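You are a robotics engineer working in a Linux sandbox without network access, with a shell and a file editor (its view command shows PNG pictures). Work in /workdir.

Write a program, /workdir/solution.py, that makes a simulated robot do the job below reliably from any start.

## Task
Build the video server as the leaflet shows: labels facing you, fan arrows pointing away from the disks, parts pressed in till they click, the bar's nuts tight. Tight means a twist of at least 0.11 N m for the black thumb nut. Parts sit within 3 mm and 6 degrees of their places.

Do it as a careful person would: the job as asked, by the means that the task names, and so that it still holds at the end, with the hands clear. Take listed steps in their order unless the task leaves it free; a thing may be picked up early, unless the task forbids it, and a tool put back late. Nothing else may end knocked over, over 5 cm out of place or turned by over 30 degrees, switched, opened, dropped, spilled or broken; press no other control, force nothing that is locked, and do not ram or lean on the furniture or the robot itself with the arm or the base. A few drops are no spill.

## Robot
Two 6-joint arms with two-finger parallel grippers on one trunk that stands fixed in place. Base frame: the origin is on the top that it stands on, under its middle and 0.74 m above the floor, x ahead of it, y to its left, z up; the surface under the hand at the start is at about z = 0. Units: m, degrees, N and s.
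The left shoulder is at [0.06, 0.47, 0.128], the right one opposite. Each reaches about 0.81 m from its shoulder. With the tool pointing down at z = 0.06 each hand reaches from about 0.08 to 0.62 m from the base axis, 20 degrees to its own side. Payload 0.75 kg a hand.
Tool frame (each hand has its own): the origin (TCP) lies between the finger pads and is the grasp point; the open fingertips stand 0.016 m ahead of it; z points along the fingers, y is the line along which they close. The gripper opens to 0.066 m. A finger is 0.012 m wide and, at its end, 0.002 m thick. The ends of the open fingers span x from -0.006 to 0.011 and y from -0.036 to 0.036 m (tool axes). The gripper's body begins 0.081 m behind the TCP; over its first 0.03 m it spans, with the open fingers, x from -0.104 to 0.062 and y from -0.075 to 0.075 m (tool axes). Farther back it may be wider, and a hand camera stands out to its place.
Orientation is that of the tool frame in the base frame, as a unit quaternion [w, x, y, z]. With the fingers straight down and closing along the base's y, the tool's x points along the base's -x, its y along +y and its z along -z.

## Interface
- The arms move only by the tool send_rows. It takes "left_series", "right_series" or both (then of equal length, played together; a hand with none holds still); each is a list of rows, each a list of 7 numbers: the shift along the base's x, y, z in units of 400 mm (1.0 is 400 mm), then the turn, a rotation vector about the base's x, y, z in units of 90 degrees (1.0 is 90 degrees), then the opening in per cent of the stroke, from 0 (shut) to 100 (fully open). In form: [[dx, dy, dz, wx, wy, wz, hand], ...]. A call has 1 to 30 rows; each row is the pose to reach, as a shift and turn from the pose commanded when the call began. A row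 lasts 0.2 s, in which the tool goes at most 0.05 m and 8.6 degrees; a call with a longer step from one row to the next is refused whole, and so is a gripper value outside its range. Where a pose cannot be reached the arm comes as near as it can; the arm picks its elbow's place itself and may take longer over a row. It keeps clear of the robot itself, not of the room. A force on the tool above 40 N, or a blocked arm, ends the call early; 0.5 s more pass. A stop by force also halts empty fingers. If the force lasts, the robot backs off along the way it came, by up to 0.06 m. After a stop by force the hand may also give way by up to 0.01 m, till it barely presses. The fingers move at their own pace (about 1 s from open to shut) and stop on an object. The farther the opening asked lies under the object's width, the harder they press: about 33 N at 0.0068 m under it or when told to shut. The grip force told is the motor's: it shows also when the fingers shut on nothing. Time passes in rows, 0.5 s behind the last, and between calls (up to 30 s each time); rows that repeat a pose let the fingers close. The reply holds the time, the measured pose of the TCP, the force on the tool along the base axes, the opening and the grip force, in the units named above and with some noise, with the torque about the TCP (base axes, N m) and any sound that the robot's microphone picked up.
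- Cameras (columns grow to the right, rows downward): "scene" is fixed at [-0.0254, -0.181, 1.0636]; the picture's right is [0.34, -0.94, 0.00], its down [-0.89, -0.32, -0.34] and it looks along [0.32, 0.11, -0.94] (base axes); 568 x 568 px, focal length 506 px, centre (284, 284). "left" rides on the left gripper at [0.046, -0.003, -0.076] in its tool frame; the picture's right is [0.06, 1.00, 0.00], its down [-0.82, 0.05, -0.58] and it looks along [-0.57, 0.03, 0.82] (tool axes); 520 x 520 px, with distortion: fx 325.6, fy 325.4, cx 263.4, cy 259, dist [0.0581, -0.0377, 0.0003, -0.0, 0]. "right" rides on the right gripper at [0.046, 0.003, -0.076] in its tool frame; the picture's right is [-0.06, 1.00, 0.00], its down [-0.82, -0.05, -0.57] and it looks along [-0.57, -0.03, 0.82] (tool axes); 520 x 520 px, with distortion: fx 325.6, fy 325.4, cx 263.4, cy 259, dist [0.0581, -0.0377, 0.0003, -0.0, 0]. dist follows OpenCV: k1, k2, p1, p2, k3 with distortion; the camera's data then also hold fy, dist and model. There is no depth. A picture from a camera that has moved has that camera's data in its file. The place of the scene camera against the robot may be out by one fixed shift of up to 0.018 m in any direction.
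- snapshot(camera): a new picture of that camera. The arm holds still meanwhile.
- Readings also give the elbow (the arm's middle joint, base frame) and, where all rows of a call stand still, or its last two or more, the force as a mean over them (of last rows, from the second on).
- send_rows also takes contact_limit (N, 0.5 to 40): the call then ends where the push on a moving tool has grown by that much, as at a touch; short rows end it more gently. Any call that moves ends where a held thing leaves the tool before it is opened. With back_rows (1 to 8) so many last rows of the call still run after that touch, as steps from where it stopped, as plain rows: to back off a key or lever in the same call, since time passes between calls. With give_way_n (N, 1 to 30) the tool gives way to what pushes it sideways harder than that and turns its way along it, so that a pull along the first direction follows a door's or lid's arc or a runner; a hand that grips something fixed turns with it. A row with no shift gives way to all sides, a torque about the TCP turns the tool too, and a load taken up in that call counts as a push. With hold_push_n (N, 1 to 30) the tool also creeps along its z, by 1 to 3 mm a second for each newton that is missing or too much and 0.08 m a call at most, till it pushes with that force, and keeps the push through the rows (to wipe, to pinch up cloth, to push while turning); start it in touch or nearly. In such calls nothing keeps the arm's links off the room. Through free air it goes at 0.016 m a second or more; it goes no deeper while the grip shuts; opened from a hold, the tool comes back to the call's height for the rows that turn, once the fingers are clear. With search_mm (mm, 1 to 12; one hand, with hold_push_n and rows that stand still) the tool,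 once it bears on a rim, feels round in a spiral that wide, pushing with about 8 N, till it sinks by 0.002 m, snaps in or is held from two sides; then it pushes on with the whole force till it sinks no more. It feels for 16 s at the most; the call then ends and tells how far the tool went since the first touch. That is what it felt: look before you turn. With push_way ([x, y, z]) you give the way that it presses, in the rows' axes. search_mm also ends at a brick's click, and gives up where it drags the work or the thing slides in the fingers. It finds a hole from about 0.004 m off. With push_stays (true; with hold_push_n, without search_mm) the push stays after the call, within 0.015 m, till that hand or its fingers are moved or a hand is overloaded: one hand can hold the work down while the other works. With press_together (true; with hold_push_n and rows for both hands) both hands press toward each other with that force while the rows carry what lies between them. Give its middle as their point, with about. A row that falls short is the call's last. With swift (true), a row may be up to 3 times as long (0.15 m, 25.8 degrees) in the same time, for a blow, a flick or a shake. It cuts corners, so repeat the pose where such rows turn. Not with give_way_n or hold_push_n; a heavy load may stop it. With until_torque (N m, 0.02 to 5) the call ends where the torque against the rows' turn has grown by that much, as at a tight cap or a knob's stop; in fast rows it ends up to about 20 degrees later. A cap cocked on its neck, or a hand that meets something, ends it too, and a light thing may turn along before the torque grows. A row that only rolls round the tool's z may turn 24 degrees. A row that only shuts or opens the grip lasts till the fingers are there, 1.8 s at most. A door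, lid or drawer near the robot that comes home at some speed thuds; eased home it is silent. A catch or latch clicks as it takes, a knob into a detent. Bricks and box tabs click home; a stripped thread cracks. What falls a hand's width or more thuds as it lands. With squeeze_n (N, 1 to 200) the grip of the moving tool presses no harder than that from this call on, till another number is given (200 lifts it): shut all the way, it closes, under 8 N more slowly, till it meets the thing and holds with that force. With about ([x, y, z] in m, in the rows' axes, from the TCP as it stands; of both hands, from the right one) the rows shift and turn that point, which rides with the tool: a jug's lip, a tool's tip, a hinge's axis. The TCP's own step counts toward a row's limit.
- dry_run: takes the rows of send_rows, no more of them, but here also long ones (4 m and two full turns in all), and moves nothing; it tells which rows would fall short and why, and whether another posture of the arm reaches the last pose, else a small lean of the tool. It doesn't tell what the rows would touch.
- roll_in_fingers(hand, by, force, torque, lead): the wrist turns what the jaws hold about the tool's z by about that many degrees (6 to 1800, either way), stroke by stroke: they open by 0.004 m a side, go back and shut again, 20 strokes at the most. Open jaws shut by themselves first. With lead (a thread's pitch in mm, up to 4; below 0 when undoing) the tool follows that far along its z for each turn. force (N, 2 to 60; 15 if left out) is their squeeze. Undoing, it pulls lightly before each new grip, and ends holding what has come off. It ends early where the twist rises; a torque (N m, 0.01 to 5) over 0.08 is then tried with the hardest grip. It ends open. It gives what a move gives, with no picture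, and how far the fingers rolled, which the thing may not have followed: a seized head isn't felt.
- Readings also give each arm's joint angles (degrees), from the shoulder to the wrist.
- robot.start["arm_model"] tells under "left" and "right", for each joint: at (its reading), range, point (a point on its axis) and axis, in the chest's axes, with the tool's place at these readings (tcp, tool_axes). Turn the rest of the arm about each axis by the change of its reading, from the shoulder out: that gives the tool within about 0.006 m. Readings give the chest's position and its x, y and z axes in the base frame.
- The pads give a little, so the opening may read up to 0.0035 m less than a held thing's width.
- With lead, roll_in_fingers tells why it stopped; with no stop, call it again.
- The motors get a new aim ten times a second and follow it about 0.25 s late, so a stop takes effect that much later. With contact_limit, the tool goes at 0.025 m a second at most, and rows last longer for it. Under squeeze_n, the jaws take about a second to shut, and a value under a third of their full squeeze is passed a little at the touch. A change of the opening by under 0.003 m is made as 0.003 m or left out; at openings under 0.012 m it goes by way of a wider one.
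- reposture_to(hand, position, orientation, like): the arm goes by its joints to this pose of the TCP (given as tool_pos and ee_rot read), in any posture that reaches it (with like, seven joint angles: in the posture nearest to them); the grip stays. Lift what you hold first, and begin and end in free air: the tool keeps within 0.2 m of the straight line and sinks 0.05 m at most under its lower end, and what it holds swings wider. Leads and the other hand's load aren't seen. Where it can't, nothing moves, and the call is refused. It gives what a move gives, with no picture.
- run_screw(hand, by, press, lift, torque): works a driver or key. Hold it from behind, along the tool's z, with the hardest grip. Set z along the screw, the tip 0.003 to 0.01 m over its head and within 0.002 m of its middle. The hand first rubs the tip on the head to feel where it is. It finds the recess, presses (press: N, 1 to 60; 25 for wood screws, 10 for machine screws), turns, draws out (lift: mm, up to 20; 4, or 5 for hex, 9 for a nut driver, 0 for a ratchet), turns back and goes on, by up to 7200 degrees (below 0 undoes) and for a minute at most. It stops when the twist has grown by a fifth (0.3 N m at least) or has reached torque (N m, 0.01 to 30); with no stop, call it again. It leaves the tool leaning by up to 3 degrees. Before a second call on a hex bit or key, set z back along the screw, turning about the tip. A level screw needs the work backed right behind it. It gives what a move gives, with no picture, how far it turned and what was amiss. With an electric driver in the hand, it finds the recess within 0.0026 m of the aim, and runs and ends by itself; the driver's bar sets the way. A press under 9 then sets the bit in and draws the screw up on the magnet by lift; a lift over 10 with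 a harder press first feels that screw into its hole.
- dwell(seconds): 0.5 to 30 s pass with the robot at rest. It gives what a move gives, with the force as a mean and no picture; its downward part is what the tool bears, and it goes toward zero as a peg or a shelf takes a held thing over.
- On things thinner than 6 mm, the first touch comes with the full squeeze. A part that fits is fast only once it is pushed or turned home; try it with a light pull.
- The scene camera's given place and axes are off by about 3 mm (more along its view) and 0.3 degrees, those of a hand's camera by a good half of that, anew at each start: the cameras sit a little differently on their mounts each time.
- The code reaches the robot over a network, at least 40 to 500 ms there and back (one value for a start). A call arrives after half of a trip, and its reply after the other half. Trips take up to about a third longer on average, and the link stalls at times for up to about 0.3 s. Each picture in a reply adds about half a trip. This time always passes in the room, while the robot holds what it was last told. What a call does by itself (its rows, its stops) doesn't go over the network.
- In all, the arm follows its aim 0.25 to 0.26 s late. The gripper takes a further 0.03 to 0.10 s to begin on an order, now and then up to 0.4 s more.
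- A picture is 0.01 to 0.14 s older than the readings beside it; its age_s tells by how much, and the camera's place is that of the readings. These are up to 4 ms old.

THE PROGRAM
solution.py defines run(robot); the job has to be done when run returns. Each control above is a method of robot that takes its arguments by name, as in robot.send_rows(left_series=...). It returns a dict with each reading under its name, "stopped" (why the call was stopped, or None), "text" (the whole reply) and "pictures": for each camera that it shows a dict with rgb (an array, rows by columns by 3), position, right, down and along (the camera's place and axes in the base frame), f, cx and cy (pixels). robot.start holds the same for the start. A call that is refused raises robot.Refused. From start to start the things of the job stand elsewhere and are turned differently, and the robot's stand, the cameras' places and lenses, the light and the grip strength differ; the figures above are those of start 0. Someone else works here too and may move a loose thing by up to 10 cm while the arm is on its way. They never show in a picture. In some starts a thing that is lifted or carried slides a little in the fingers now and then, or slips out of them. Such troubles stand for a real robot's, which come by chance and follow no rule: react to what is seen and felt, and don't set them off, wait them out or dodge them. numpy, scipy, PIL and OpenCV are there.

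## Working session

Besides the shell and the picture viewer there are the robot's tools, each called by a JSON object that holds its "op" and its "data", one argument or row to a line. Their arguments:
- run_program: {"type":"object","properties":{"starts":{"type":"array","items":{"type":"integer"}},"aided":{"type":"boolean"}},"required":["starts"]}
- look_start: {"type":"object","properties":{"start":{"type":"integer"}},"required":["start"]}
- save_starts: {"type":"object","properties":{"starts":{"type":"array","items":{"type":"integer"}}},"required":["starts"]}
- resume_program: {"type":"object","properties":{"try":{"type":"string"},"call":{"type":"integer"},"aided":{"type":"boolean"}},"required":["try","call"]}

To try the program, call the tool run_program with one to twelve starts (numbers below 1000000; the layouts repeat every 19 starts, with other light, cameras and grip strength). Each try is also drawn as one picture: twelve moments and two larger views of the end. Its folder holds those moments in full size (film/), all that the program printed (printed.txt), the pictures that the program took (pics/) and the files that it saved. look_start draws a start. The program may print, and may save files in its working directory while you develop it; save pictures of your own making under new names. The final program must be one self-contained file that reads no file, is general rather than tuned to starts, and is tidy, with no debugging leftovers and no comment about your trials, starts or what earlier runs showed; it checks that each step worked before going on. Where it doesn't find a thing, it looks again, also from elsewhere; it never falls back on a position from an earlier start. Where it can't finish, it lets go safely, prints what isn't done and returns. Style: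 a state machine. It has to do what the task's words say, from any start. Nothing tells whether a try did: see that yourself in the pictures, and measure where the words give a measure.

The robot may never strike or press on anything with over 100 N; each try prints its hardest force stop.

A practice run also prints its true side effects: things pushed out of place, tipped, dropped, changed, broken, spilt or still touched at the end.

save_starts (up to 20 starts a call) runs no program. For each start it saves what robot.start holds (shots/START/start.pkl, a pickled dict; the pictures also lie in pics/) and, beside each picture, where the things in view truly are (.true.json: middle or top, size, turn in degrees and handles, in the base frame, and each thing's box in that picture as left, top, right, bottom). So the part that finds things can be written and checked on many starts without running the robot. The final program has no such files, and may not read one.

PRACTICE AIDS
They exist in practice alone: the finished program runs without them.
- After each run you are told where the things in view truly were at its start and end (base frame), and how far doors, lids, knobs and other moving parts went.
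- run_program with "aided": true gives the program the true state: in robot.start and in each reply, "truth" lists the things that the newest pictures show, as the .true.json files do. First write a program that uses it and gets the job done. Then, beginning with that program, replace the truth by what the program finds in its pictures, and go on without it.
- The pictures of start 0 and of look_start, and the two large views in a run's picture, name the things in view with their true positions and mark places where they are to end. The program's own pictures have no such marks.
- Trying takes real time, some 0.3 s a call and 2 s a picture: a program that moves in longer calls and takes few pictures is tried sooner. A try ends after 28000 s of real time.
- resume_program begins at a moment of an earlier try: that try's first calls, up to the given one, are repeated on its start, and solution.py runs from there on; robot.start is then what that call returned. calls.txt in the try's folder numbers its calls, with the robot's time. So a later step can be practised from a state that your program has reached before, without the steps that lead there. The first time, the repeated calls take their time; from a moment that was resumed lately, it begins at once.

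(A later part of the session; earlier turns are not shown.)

```bash
cd /workdir; python3 - <<E
import pickle,numpy as np
for s in range(19):
    d=pickle.load(open(f'shots/{s}/start.pkl','rb'))
    p=d['pictures']
    print(s,p['scene']['position'],p['scene']['along'],p['scene']['f'],p['scene']['rgb'].shape,'|',d['left_tool_pos'],d['right_tool_pos'],p['left']['f'],p['left']['dist'][:2],p['right']['f'],p['left']['rgb'].shape,d['chest position'],d['arm_model']['left']['point'][0],d['arm_model']['right']['point'][0])
E
```

```text
0 [-0.0254 -0.181   1.0636] [ 0.3151  0.1145 -0.9421] 506.5 (568, 568, 3) | [0.3181, 0.1542, 0.2764] [0.3317, -0.1202, 0.2559] 325.6 [ 0.0581 -0.0377] 325.6 (520, 520, 3) [0.0001, -0.0002, 0.1279] [0.06, 0.47, -0.048] [0.06, -0.47, -0.048]
1 [ 0.0759 -0.3299  1.0238] [ 0.1738  0.3339 -0.9264] 537.5 (568, 568, 3) | [0.314, 0.162, 0.2753] [0.2783, -0.0765, 0.2692] 325.6 [ 0.0581 -0.0377] 325.6 (520, 520, 3) [0.0, 0.0001, 0.1279] [0.06, 0.47, -0.048] [0.06, -0.47, -0.048]
2 [0.0489 0.5485 0.8396] [ 0.2446 -0.5273 -0.8137] 577.7 (568, 568, 3) | [0.3559, 0.219, 0.2297] [0.3489, -0.0564, 0.228] 325.6 [ 0.0581 -0.0377] 325.6 (520, 520, 3) [0.0, -0.0002, 0.1279] [0.06, 0.47, -0.048] [0.06, -0.47, -0.048]
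3 [-0.5214  0.8892  1.2686] [ 0.4696 -0.518  -0.7149] 780.3 (568, 568, 3) | [0.3381, 0.2455, 0.2715] [0.3369, -0.1027, 0.2285] 325.6 [ 0.0581 -0.0377] 325.6 (520, 520, 3) [-0.0001, 0.0003, 0.1282] [0.06, 0.47, -0.048] [0.06, -0.47, -0.048]
4 [0.0852 0.2016 1.031 ] [ 0.1924 -0.1865 -0.9634] 504.4 (568, 568, 3) | [0.3111, 0.1663, 0.2291] [0.3285, -0.1291, 0.2288] 325.6 [ 0.0581 -0.0377] 325.6 (520, 520, 3) [-0.0001, -0.0, 0.1278] [0.06, 0.47, -0.048] [0.06, -0.47, -0.048]
5 [-0.8005  1.4014  1.367 ] [ 0.4972 -0.648  -0.577 ] 780.3 (568, 568, 3) | [0.3708, 0.2913, 0.2713] [0.285, -0.0476, 0.2765] 325.6 [ 0.0581 -0.0377] 325.6 (520, 520, 3) [0.0001, 0.0002, 0.1282] [0.06, 0.47, -0.048] [0.06, -0.47, -0.048]
6 [-0.6115  0.9476  1.1612] [ 0.5793 -0.5481 -0.6034] 780.3 (568, 568, 3) | [0.3024, 0.1834, 0.2758] [0.3243, -0.1388, 0.2288] 325.6 [ 0.0581 -0.0377] 325.6 (520, 520, 3) [0.0001, 0.0002, 0.1281] [0.06, 0.47, -0.048] [0.06, -0.47, -0.048]
7 [-0.3955  1.1222  1.1063] [ 0.4342 -0.6729 -0.599 ] 780.3 (568, 568, 3) | [0.3059, 0.1763, 0.2549] [0.346, -0.0727, 0.2279] 325.6 [ 0.0581 -0.0377] 325.6 (520, 520, 3) [0.0001, -0.0001, 0.1279] [0.06, 0.47, -0.048] [0.06, -0.47, -0.048]
8 [0.007  0.0483 1.015 ] [ 0.3753 -0.0488 -0.9256] 533.5 (568, 568, 3) | [0.3474, 0.2315, 0.2298] [0.3305, -0.122, 0.229] 325.6 [ 0.0581 -0.0377] 325.6 (520, 520, 3) [0.0, 0.0001, 0.128] [0.06, 0.47, -0.048] [0.06, -0.47, -0.048]
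9 [-0.2674  0.5434  0.4503] [ 0.6967 -0.6361 -0.3316] 627.5 (568, 568, 3) | [0.3137, 0.1629, 0.2853] [0.3427, -0.0828, 0.228] 325.6 [ 0.0581 -0.0377] 325.6 (520, 520, 3) [0.0, 0.0002, 0.128] [0.06, 0.47, -0.048] [0.06, -0.47, -0.048]
10 [-0.0595  0.8625  0.9485] [ 0.2938 -0.694  -0.6573] 780.3 (568, 568, 3) | [0.2953, 0.1944, 0.2634] [0.3344, -0.1098, 0.2282] 325.6 [ 0.0581 -0.0377] 325.6 (520, 520, 3) [0.0, -0.0001, 0.128] [0.06, 0.47, -0.048] [0.06, -0.47, -0.048]
11 [0.0106 0.0953 1.0515] [ 0.2602 -0.1555 -0.9529] 503.6 (568, 568, 3) | [0.2848, 0.2091, 0.2814] [0.3455, -0.0719, 0.2277] 325.6 [ 0.0581 -0.0377] 325.6 (520, 520, 3) [0.0002, 0.0, 0.128] [0.06, 0.47, -0.048] [0.06, -0.47, -0.048]
12 [-0.4914  1.0248  1.2121] [ 0.4482 -0.6227 -0.6413] 780.3 (568, 568, 3) | [0.3543, 0.221, 0.2297] [0.3298, -0.1243, 0.2289] 325.6 [ 0.0581 -0.0377] 325.6 (520, 520, 3) [-0.0, 0.0, 0.128] [0.06, 0.47, -0.048] [0.06, -0.47, -0.048]
13 [0.0682 0.892  0.3721] [ 0.2217 -0.9338 -0.2808] 716.8 (568, 568, 3) | [0.298, 0.1901, 0.3021] [0.2869, -0.0348, 0.2634] 325.6 [ 0.0581 -0.0377] 325.6 (520, 520, 3) [0.0001, 0.0, 0.128] [0.06, 0.47, -0.048] [0.06, -0.47, -0.048]
14 [-0.3744  0.6765  0.9187] [ 0.5517 -0.5336 -0.641 ] 780.3 (568, 568, 3) | [0.3315, 0.1199, 0.2289] [0.3117, -0.1655, 0.2624] 325.6 [ 0.0581 -0.0377] 325.6 (520, 520, 3) [0.0, 0.0002, 0.1278] [0.06, 0.47, -0.048] [0.06, -0.47, -0.048]
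15 [-0.6734  1.7899  0.9106] [ 0.4477 -0.821  -0.3543] 780.3 (568, 568, 3) | [0.3125, 0.1639, 0.2292] [0.3394, -0.096, 0.2283] 325.6 [ 0.0581 -0.0377] 325.6 (520, 520, 3) [0.0001, -0.0001, 0.1279] [0.06, 0.47, -0.048] [0.06, -0.47, -0.048]
16 [0.0537 0.0521 1.0722] [ 0.2104 -0.1158 -0.9707] 519.2 (568, 568, 3) | [0.3516, 0.2252, 0.2297] [0.346, -0.0701, 0.2276] 325.6 [ 0.0581 -0.0377] 325.6 (520, 520, 3) [0.0001, 0.0001, 0.128] [0.06, 0.47, -0.048] [0.06, -0.47, -0.048]
17 [-0.1677  0.0812  1.381 ] [ 0.3492 -0.064  -0.9349] 780.3 (568, 568, 3) | [0.3333, 0.2527, 0.2837] [0.3512, -0.0385, 0.2274] 325.6 [ 0.0581 -0.0377] 325.6 (520, 520, 3) [-0.0001, -0.0, 0.1281] [0.06, 0.47, -0.048] [0.06, -0.47, -0.048]
18 [-0.2609  0.6189  0.4469] [ 0.545  -0.7623 -0.3491] 602.5 (568, 568, 3) | [0.3167, 0.1555, 0.2708] [0.346, -0.0717, 0.2281] 325.6 [ 0.0581 -0.0377] 325.6 (520, 520, 3) [0.0001, -0.0001, 0.1279] [0.06, 0.47, -0.048] [0.06, -0.47, -0.048]
```

View /workdir/runs/002_start1/pics/000_scene.png

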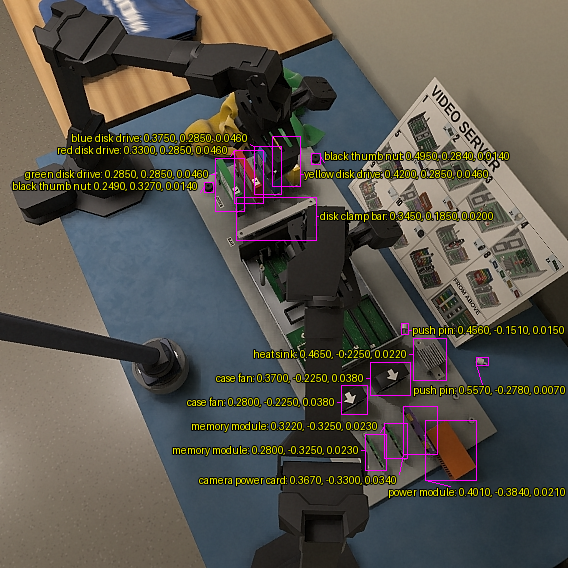

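```bash
cd /workdir; python3 -c "
from PIL import Image
W=Image.new('RGB',(426*4,426*3))
for i in range(12): W.paste(Image.open(f'shots/{i+7}/pics/000_scene.png').resize((426,426),Image.LANCZOS),(426*(i%4),426*(i//4)))
W.save('v/b.png')
"
```

```text
(no output)
```

View /workdir/v/b.png

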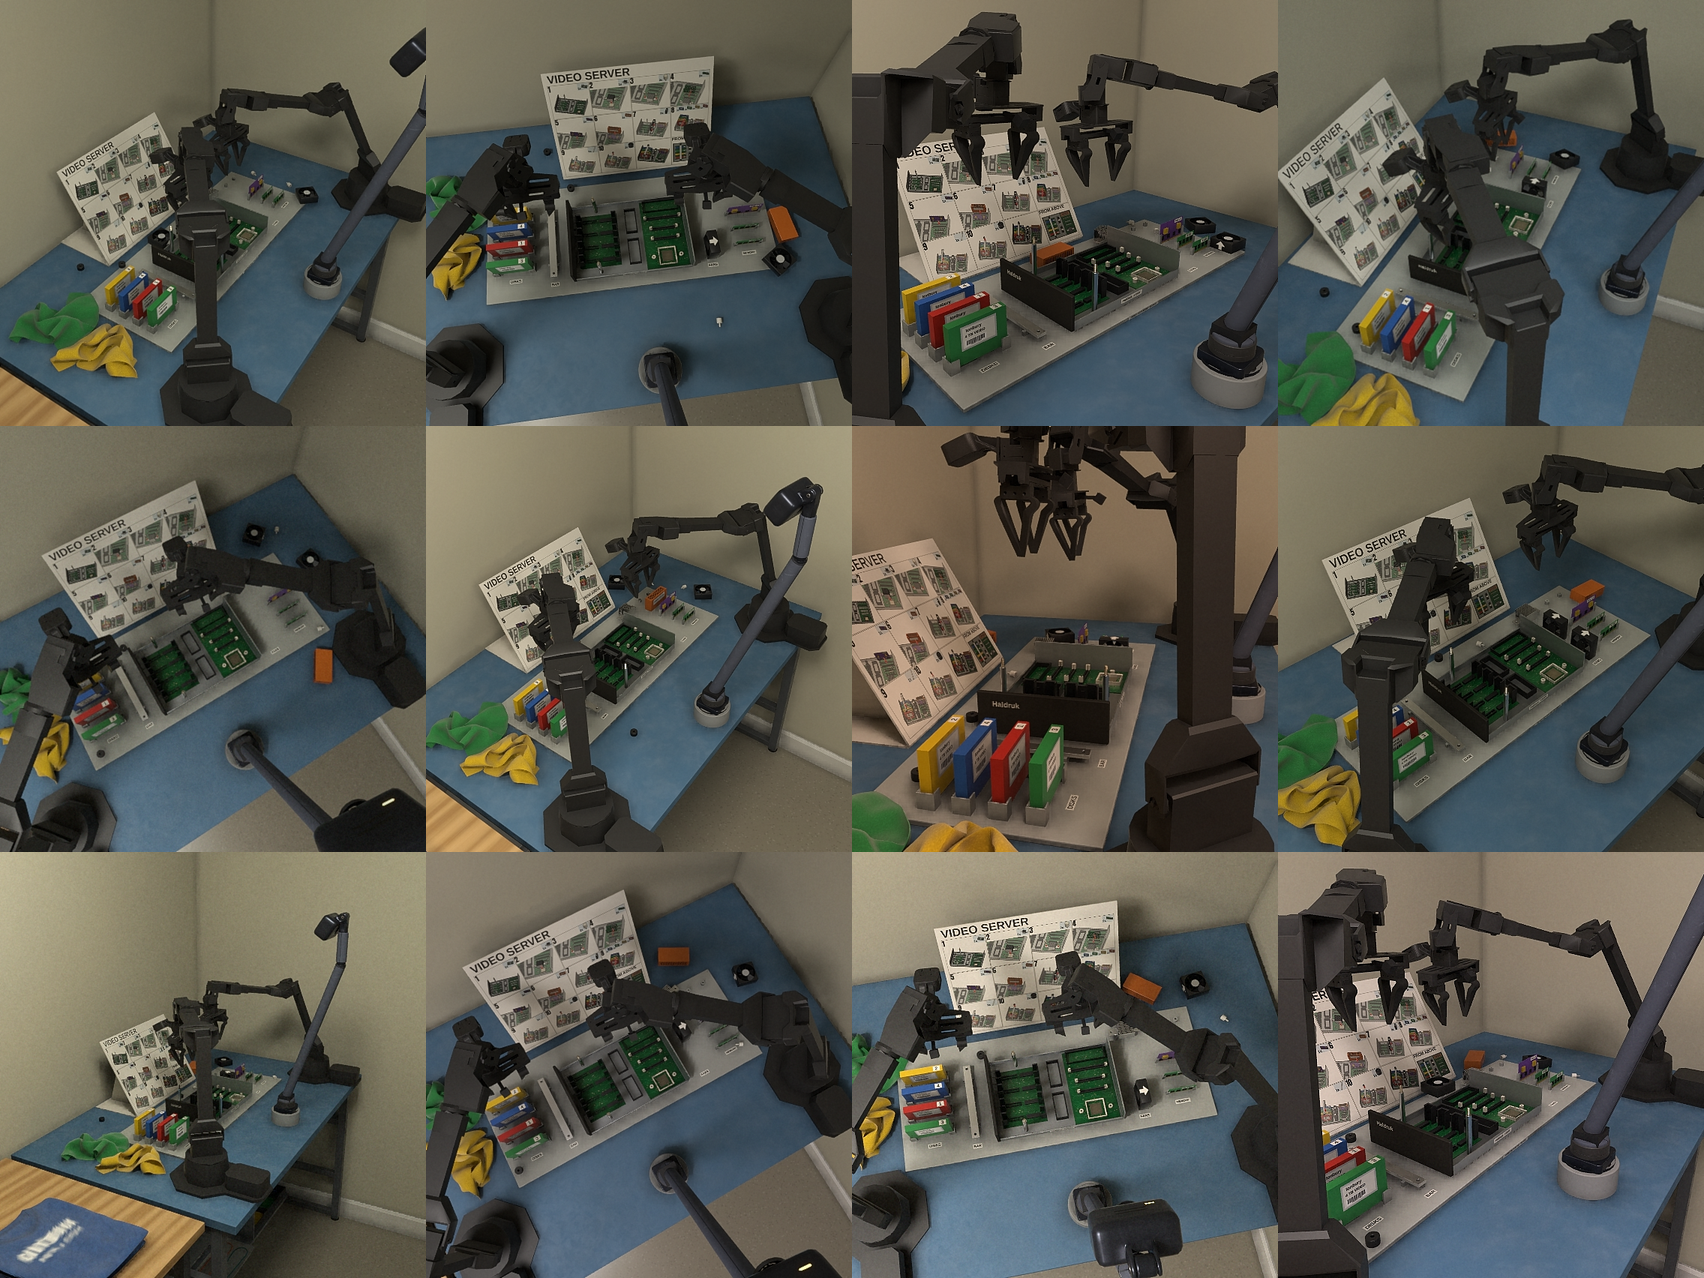

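```bash
cd /workdir; cat > solution.py <<'E'
import numpy as np, time, os, sys, pickle
from scipy.spatial.transform import Rotation as Rot

def q2R(q): return Rot.from_quat([q[1],q[2],q[3],q[0]]).as_matrix()
DOWN=np.diag([-1.,1,-1])
def RZ(a): return Rot.from_euler('z',a,degrees=True).as_matrix()
def RY(a): return Rot.from_euler('y',a,degrees=True).as_matrix()
class Arm:
    def __init__(s,robot,side):
        s.r=robot; s.side=side; s.last=robot.start
        s.p=np.array(s.last[side+'_tool_pos']); s.R=q2R(s.last[side+'_ee_rot']); s.g=100
    def go(s,p,R,g=None,**k):
        g=s.g if g is None else g
        d=np.array(p)-s.p; w=Rot.from_matrix(R@s.R.T).as_rotvec()
        n=int(max(1,np.ceil(np.linalg.norm(d)/0.04),np.ceil(np.degrees(np.linalg.norm(w))/8)))
        rows=[list(d*(i/n)/0.4)+list(w*(i/n)/(np.pi/2))+[g] for i in range(1,n+1)]
        t=time.time()
        s.last=s.r.send_rows(**{s.side+'_series':rows},**k)
        s.p=np.array(p,float); s.R=R; s.g=g
        print('go',s.side,np.round(p,3),'err',np.round(np.array(s.last[s.side+'_tool_pos'])-s.p,4),np.round(np.degrees(Rot.from_matrix(q2R(s.last[s.side+'_ee_rot'])@R.T).as_rotvec()),2),s.last['stopped'],list(s.last['pictures']),round(time.time()-t,2))
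        return s.last
def run(robot):
    print(os.getcwd(),os.listdir('.'),sys.version,os.cpu_count(),[m for m in dir(robot) if m[0]!='_'])
    print(robot.start.get('truth'))
    L=Arm(robot,'left'); R=Arm(robot,'right')
    r=L.go([0.3,0.3,0.28],DOWN)
    print(r['text']); print(r.keys())
    shots=[]
    def snap(a):
        t=time.time()
        r=robot.snapshot(camera=a.side); print('snap',time.time()-t,list(r['pictures'])); shots.append(r)
        return r
    for y,z,x in [(-0.10,0.24,0.44),(0.0,0.24,0.44),(0.0,0.16,0.40),(-0.10,0.16,0.40),(-0.10,0.10,0.44),(-0.15,0.16,0.42)]:
        R.go([x,y,z],RY(-20)@DOWN); r=snap(R)
    print(r['text'])
    R.go([0.3,-0.2,0.25],DOWN)
    for x,y,z in [(0.3,-0.1,0.15),(0.24,-0.1,0.13),(0.3,0.0,0.15),(0.3,-0.3,0.15),(0.42,-0.3,0.15)]:
        R.go([x,y,z],RY(25)@DOWN); snap(R)
    R.go([0.3,-0.3,0.25],DOWN)
    for x,y,z in [(0.44,0.1,0.24),(0.40,0.1,0.16)]:
        L.go([x,y,z],RY(-20)@DOWN); snap(L)
    L.go([0.3,0.1,0.25],DOWN)
    for x,y,z in [(0.3,0.06,0.16),(0.3,0.2,0.16),(0.3,0.29,0.16)]:
        L.go([x,y,z],RY(25)@DOWN); snap(L)
    print(robot.dry_run(left_series=[[1,0,0,0,0,0,100]])['text'])
    pickle.dump(shots,open('shots.pkl','wb'))
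E
```

```text
(no output)
```

{"op": "run_program", "data": {
  "starts": [1],
  "aided": true
}}

```text
start 1: the program ran to its end; ended at 32 s after 37 calls; force stops 0; side effects: none; picture: runs/003_start1/film.png
truly, at the start (base frame, m): disk clamp bar middle [0.345, 0.185, 0.02], turned -90.0 degrees; heat sink middle [0.465, -0.225, 0.022], turned -90.0 degrees; red disk drive middle [0.33, 0.285, 0.046], turned -90.0 degrees; yellow disk drive middle [0.42, 0.285, 0.046], turned -90.0 degrees; green disk drive middle [0.285, 0.285, 0.046], turned -90.0 degrees; blue disk drive middle [0.375, 0.285, 0.046], turned -90.0 degrees; black thumb nut middle [0.495, 0.284, 0.014], turned 5.0 degrees; case fan middle [0.28, -0.225, 0.038], turned -90.0 degrees; push pin middle [0.456, -0.151, 0.015], turned -34.0 degrees; black thumb nut middle [0.249, 0.327, 0.014], turned -69.0 degrees; case fan middle [0.37, -0.225, 0.038], turned -90.0 degrees; push pin middle [0.557, -0.278, 0.007], turned -51.0 degrees; memory module middle [0.28, -0.325, 0.023], turned -90.0 degrees; memory module middle [0.322, -0.325, 0.023], turned -90.0 degrees; camera power card middle [0.367, -0.33, 0.034], turned -90.0 degrees; power module middle [0.401, -0.384, 0.021], turned -89.0 degrees
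truly, at the end (base frame, m): disk clamp bar middle [0.345, 0.185, 0.02], turned -90.0 degrees; heat sink middle [0.465, -0.225, 0.022], turned -90.0 degrees; red disk drive middle [0.33, 0.285, 0.046], turned -90.0 degrees; yellow disk drive middle [0.42, 0.285, 0.046], turned -90.0 degrees; green disk drive middle [0.285, 0.285, 0.046], turned -90.0 degrees; blue disk drive middle [0.375, 0.285, 0.046], turned -90.0 degrees; black thumb nut middle [0.495, 0.284, 0.014], turned 5.0 degrees; case fan middle [0.28, -0.225, 0.038], turned -90.0 degrees; push pin middle [0.456, -0.151, 0.015], turned -34.0 degrees; black thumb nut middle [0.249, 0.327, 0.014], turned -69.0 degrees; case fan middle [0.37, -0.225, 0.038], turned -90.0 degrees; push pin middle [0.557, -0.278, 0.007], turned -51.0 degrees; memory module middle [0.28, -0.325, 0.023], turned -90.0 degrees; memory module middle [0.322, -0.325, 0.023], turned -90.0 degrees; camera power card middle [0.367, -0.33, 0.034], turned -90.0 degrees; power module middle [0.401, -0.384, 0.021], turned -89.0 degrees
ts allow a turn about the tool's z of", 'chest position', 'chest axes', 'truth', 'pictures'])
go right [ 0.44 -0.1   0.24] err [-0.0031 -0.0035  0.0006] [0.23 0.44 0.04] None [] 2.04
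snap 1.1978554725646973 ['right']
go right [0.44 0.   0.24] err [-0.001  -0.0451 -0.0036] [-0.19  0.66  0.43] None [] 1.44
snap 1.113006830215454 ['right']
go right [0.4  0.   0.16] err [-0.0017 -0.0434 -0.0102] [-0.53  0.77  0.37] None [] 1.59
snap 1.4272491931915283 ['right']
go right [ 0.4  -0.1   0.16] err [-0.0008 -0.0447 -0.0063] [-0.49  0.55  0.15] None [] 1.71
snap 1.206895112991333 ['right']
go right [ 0.44 -0.1   0.1 ] err [-0.0043 -0.0463  0.0031] [0.34 0.19 0.06] None [] 1.3
snap 1.1629445552825928 ['right']
go right [ 0.42 -0.15  0.16] err [-0.0004 -0.0422 -0.005 ] [0.15 0.42 0.49] None [] 1.66
snap 1.1086013317108154 ['right']
taken
go right [ 0.3  -0.2   0.25] err [-0.0007 -0.0438 -0.0047] [-0.46  0.34  0.  ] None [] 1.57
go right [ 0.3  -0.1   0.15] err [-0.0026 -0.0485  0.0016] [ 0.17 -0.63 -0.27] None [] 2.05
snap 1.1871247291564941 ['right']
go right [ 0.24 -0.1   0.13] err [-0.0003 -0.0457 -0.0026] [-0.5   0.18 -0.12] None [] 0.79
snap 0.9146170616149902 ['right']
go right [0.3  0.   0.15] err [-0.0012 -0.0487 -0.0007] [ 0.01 -0.29 -0.47] None [] 1.02
snap 1.1851162910461426 ['right']
go right [ 0.3  -0.3   0.15] err [-0.0002 -0.043   0.0016] [ 0.66  0.18 -0.73] None [] 2.23
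snap 1.6881513595581055 ['right']
go right [ 0.42 -0.3   0.15] err [-0.0059 -0.0458  0.0015] [ 0.71  0.18 -0.51] None [] 1.07
snap 1.1386277675628662 ['right']
go right [ 0.3  -0.3   0.25] err [ 0.0005 -0.0433  0.0029] [0.8  0.69 0.  ] None [] 1.82
go left [0.44 0.1  0.24] err [-0.0021  0.0008 -0.0025] [-0.15  0.55 -0.49] None [] 1.55
snap 1.5750489234924316 ['left']
go left [0.4  0.1  0.16] err [-0.0002 -0.0005 -0.0103] [ 0.74  1.11 -0.22] None [] 1.75
snap 1.3534879684448242 ['left']
go left [0.3  0.1  0.25] err [ 0.0011  0.     -0.0102] [1.03 0.34 0.  ] None [] 1.76
go left [0.3  0.06 0.16] err [-0.0009  0.0033 -0.0011] [ 0.62 -0.51  0.68] None [] 2.12
snap 1.2188422679901123 ['left']
go left [0.3  0.2  0.16] err [ 0.     -0.0001 -0.0024] [0.37 0.41 0.62] None [] 1.59
snap 1.558600902557373 ['left']
go left [0.3  0.29 0.16] err [-0.0004 -0.0006  0.0004] [-0.12  0.54  0.5 ] None [] 1.29
snap 1.287114143371582 ['left']
left hand would fall short: row 1 (row 1: joint 5 at its end (1 is at the shoulder); short by 0.192 m and 0.0 degrees; no clear posture reaches the last pose from here)
```

```bash
cd /workdir; ls runs/003_start1 runs/003_start1/pics | head -80; head -c 6000 runs/003_start1/printed.txt; head -20 runs/003_start1/calls.txt | cut -c1-300
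```

```text
runs/003_start1:
calls.txt
film
film.png
pics
printed.txt
shots.pkl
solution.py

runs/003_start1/pics:
000_left.json
000_left.png
000_right.json
000_right.png
000_scene.json
000_scene.png
003_right.json
003_right.png
005_right.json
005_right.png
008_right.json
008_right.png
010_right.json
010_right.png
012_right.json
012_right.png
014_right.json
014_right.png
018_right.json
018_right.png
020_right.json
020_right.png
022_right.json
022_right.png
025_right.json
025_right.png
027_right.json
027_right.png
031_left.json
031_left.png
033_left.json
033_left.png
036_left.json
036_left.png
039_left.json
039_left.png
041_left.json
041_left.png
/workdir/runs/003_start1 ['.link', 'solution.py', 'printed.txt', 'pics'] 3.13.15 (main, Aug  5 2026, 12:25:43) [GCC 15.3.0] 2 ['Refused', 'start']
[{'name': 'disk clamp bar', 'centre': [0.345, 0.185, 0.02], 'size': [0.018, 0.186, 0.006], 'yaw': -90.0, 'tilt': 0, 'foot_top_z': [0.017, 0.023]}, {'name': 'heat sink', 'centre': [0.465, -0.225, 0.022], 'size': [0.086, 0.04, 0.028], 'yaw': -90.0, 'tilt': 0, 'foot_top_z': [0.008, 0.036]}, {'name': 'red disk drive', 'centre': [0.33, 0.285, 0.046], 'size': [0.1, 0.015, 0.076], 'yaw': -90.0, 'tilt': 0, 'foot_top_z': [0.009, 0.084]}, {'name': 'yellow disk drive', 'centre': [0.42, 0.285, 0.046], 'size': [0.1, 0.015, 0.076], 'yaw': -90.0, 'tilt': 0, 'foot_top_z': [0.009, 0.084]}, {'name': 'green disk drive', 'centre': [0.285, 0.285, 0.046], 'size': [0.1, 0.015, 0.076], 'yaw': -90.0, 'tilt': 0, 'foot_top_z': [0.009, 0.084]}, {'name': 'blue disk drive', 'centre': [0.375, 0.285, 0.046], 'size': [0.1, 0.015, 0.076], 'yaw': -90.0, 'tilt': 0, 'foot_top_z': [0.009, 0.084]}, {'name': 'black thumb nut', 'centre': [0.495, 0.284, 0.014], 'size': [0.02, 0.019, 0.012], 'yaw': 5.0, 'tilt': 0, 'foot_top_z':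 [0.008, 0.02]}, {'name': 'case fan', 'centre': [0.28, -0.225, 0.038], 'size': [0.025, 0.06, 0.06], 'yaw': -90.0, 'tilt': 0, 'foot_top_z': [0.008, 0.068]}, {'name': 'push pin', 'centre': [0.456, -0.151, 0.015], 'size': [0.013, 0.013, 0.021], 'yaw': -34.0, 'tilt': 90, 'foot_top_z': [0.008, 0.022]}, {'name': 'black thumb nut', 'centre': [0.249, 0.327, 0.014], 'size': [0.02, 0.019, 0.012], 'yaw': -69.0, 'tilt': 0, 'foot_top_z': [0.008, 0.02]}, {'name': 'case fan', 'centre': [0.37, -0.225, 0.038], 'size': [0.025, 0.06, 0.06], 'yaw': -90.0, 'tilt': 0, 'foot_top_z': [0.008, 0.068]}, {'name': 'push pin', 'centre': [0.557, -0.278, 0.007], 'size': [0.013, 0.013, 0.021], 'yaw': -51.0, 'tilt': 90, 'foot_top_z': [0.0, 0.013]}, {'name': 'memory module', 'centre': [0.28, -0.325, 0.023], 'size': [0.068, 0.004, 0.03], 'yaw': -90.0, 'tilt': 0, 'foot_top_z': [0.008, 0.038]}, {'name': 'memory module', 'centre': [0.322, -0.325, 0.023], 'size': [0.068, 0.004, 0.03], 'yaw': -90.0, 'tilt': 0, 'foot_top_z': [0.008, 0.038]}, {'name': 'camera power card', 'centre': [0.367, -0.33, 0.034], 'size': [0.092, 0.01, 0.052], 'yaw': -90.0, 'tilt': 0, 'foot_top_z': [0.008, 0.06]}, {'name': 'power module', 'centre': [0.401, -0.384, 0.021], 'size': [0.092, 0.026, 0.046], 'yaw': -89.0, 'tilt': 90, 'foot_top_z': [0.008, 0.034]}]
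go left [0.3  0.3  0.28] err [ 0.0017 -0.0005  0.0016] [0.11 0.34 0.23] None [] 1.55
time_s: 1.4
left_tool_pos: [0.3017, 0.2995, 0.2816]
left_ee_rot: [-0.003, -0.002, 1.0, 0.001]
left_ft_force: [7.8, -4.9, 6.9]
left_moment: [0.22, 0.09, 0.02]
left_width: 0.066
left_finger_force: 0.0
left_joint angles: [35.1, -11.1, 0.0, 92.0, 0.1, 99.4, 35.2]
left_elbow: [0.06, 0.47, 0.4341]
right_tool_pos: [0.2783, -0.0767, 0.2693]
right_ee_rot: [-0.003, -0.002, 1.0, -0.007]
right_ft_force: [-4.1, -7.3, -5.9]
right_moment: [0.26, -0.15, 0.0]
right_width: 0.066
right_finger_force: 0.0
right_joint angles: [61.0, 21.3, 0.0, 52.6, 0.0, 107.0, 60.7]
right_elbow: [0.14, -0.326, 0.386]
left joints allow a turn about the tool's z of: [210.0, -140.0]
chest position: [0.0, 0.0001, 0.1279]
chest axes: [[1.0, 0.0, 0.0], [0.0, 1.0, 0.0], [0.0, 0.0, 1.0]]
dict_keys(['stopped', 'text', 'time_s', 'left_tool_pos', 'left_ee_rot', 'left_ft_force', 'left_moment', 'left_width', 'left_finger_force', 'left_joint angles', 'left_elbow', 'right_tool_pos', 'right_ee_rot', 'right_ft_force', 'right_moment', 'right_width', 'right_finger_force', 'right_joint angles', 'right_elbow', "left joints allow a turn about the tool's z of", 'chest position', 'chest axes', 'truth', 'pictures'])
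go right [ 0.44 -0.1   0.24] err [-0.0031 -0.0035  0.0006] [0.23 0.44 0.04] None [] 2.04
snap 1.1978554725646973 ['right']
go right [0.44 0.   0.24] err [-0.001  -0.0451 -0.0036] [-0.19  0.66  0.43] None [] 1.44
snap 1.113006830215454 ['right']
go right [0.4  0.   0.16] err [-0.0017 -0.0434 -0.0102] [-0.53  0.77  0.37] None [] 1.59
snap 1.4272491931915283 ['right']
go right [ 0.4  -0.1   0.16] err [-0.0008 -0.0447 -0.0063] [-0.49  0.55  0.15] None [] 1.71
snap 1.206895112991333 ['right']
go right [ 0.44 -0.1   0.1 ] err [-0.0043 -0.0463  0.0031] [0.34 0.19 0.06] None [] 1.3
snap 1.1629445552825928 ['right']
go right [ 0.42 -0.15  0.16] err [-0.0004 -0.0422 -0.005 ] [0.15 0.42 0.49] None [] 1.66
snap 1.1086013317108154 ['right']
taken
go right [ 0.3  -0.2   0.25] err [-0.0007 -0.0438 -0.0047] [-0.46  0.34  0.  ] None [] 1.57
go right [ 0.3  -0.1   0.15] err [-0.0026 -0.0485  0.0016] [ 0.17 -0.63 -0.27] None [] 2.05
snap 1.1871247291564941 ['right']
go right [ 0.24 -0.1   0.13] err [-0.0003 -0.0457 -0.0026] [-0.5   0.18 -0.12] None [] 0.79
snap 0.9146170616149902 ['right']
go right [0.3  0.   0.15] err [-0.0012 -0.0487 -0.0007] [ 0.01 -0.29 -0.47] None [] 1.02
snap 1.1851162910461426 ['right']
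go right [ 0.3  -0.3   0.15] err [-0.0002 -0.043   0.0016] [ 0.66  0.18 -0.73] None [] 2.23
snap 1.6881513595581055 ['right']
go right [ 0.42 -0.3   0.15] err [-0.0059 -0.0458  0.0015] [ 0.71  0.18 -0.51] None [] 1.07
snap 1.1386277675628662 ['right']
go right [ 0.3  -0.3   0.25] err [ 0.0005 -0.0433  0.0029] [0.8  0.69 0.  ] None [] 1.82
go left [0.44 0.1  0.24] err [-0.0021  0.0008 -0.0025] [-0.15  0.55 -0.49] None [] 1.55
snap 1.5750489234924316 ['left']
go left [0.4  0.1  0.16] err [-0.0002 -0.0005 -0.0103] [ 0.74  1.11 -0.22] None [] 1.75
snap 1.3534879684448242 ['left']
go left [0.3  0.1  0.25] err [ 0.0011  0.     -0.0102] [1.03 0.34 0.  ] None [] 1.76
go left [0.3  0.06 0.16] err [-0.0009  0.0033 -0.0011] [ 0.62 -0.51  0.68] None [] 2.12
snap 1.2188422679901123 ['left']
go left [0.3  0.2  0.16] err [ 0.     -0.0001 -0.0024] [0.37 0.41 0.62] None [] 1.59
snap 1.558600902557373 ['left']
go left [0.3  0.29 0.16] err [-0.0004 -0.0006  0.0004] [-0.12  0.54  0.5 ] None [] 1.29
snap 1.287114143371582 ['left']
left hand would fall short: row 1 (row 1: joint1 1.4 s send_rows
2 3.1 s send_rows
3 3.2 s snapshot
4 4.5 s send_rows
5 4.6 s snapshot
6 6.1 s send_rows
7 6.2 s snapshot
8 7.5 s send_rows
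9 7.7 s snapshot
10 8.8 s send_rows
11 8.9 s snapshot
12 10.2 s send_rows
13 10.3 s snapshot
14 12.0 s send_rows
15 13.4 s send_rows
16 13.5 s snapshot
17 14.7 s send_rows
18 14.8 s snapshot
19 16.1 s send_rows
20 16.2 s snapshot
```

```bash
cd /workdir; cat > mont.py <<'E'
import sys
from PIL import Image, ImageDraw
# usage: mont.py out cols scale rot files...
out,cols,scale,rot=sys.argv[1],int(sys.argv[2]),float(sys.argv[3]),int(sys.argv[4]); fs=sys.argv[5:]
ims=[]
for f in fs:
    im=Image.open(f).convert('RGB')
    if rot: im=im.rotate(rot)
    im=im.resize((int(im.width*scale),int(im.height*scale)),Image.LANCZOS)
    ImageDraw.Draw(im).text((3,3),f.split('/')[-1],fill=(255,255,0)); ims.append(im)
w=max(i.width for i in ims);h=max(i.height for i in ims)
W=Image.new('RGB',(w*cols,h*((len(ims)+cols-1)//cols)))
for i,im in enumerate(ims): W.paste(im,(w*(i%cols),h*(i//cols)))
W.save(out)
E
P=runs/003_start1/pics; python3 mont.py v/a.png 2 1.6 180 $P/005_right.png $P/008_right.png $P/012_right.png $P/033_left.png;  python3 mont.py v/b.png 2 1.6 180 $P/018_right.png $P/020_right.png $P/022_right.png $P/036_left.png
```

```text
(no output)
```

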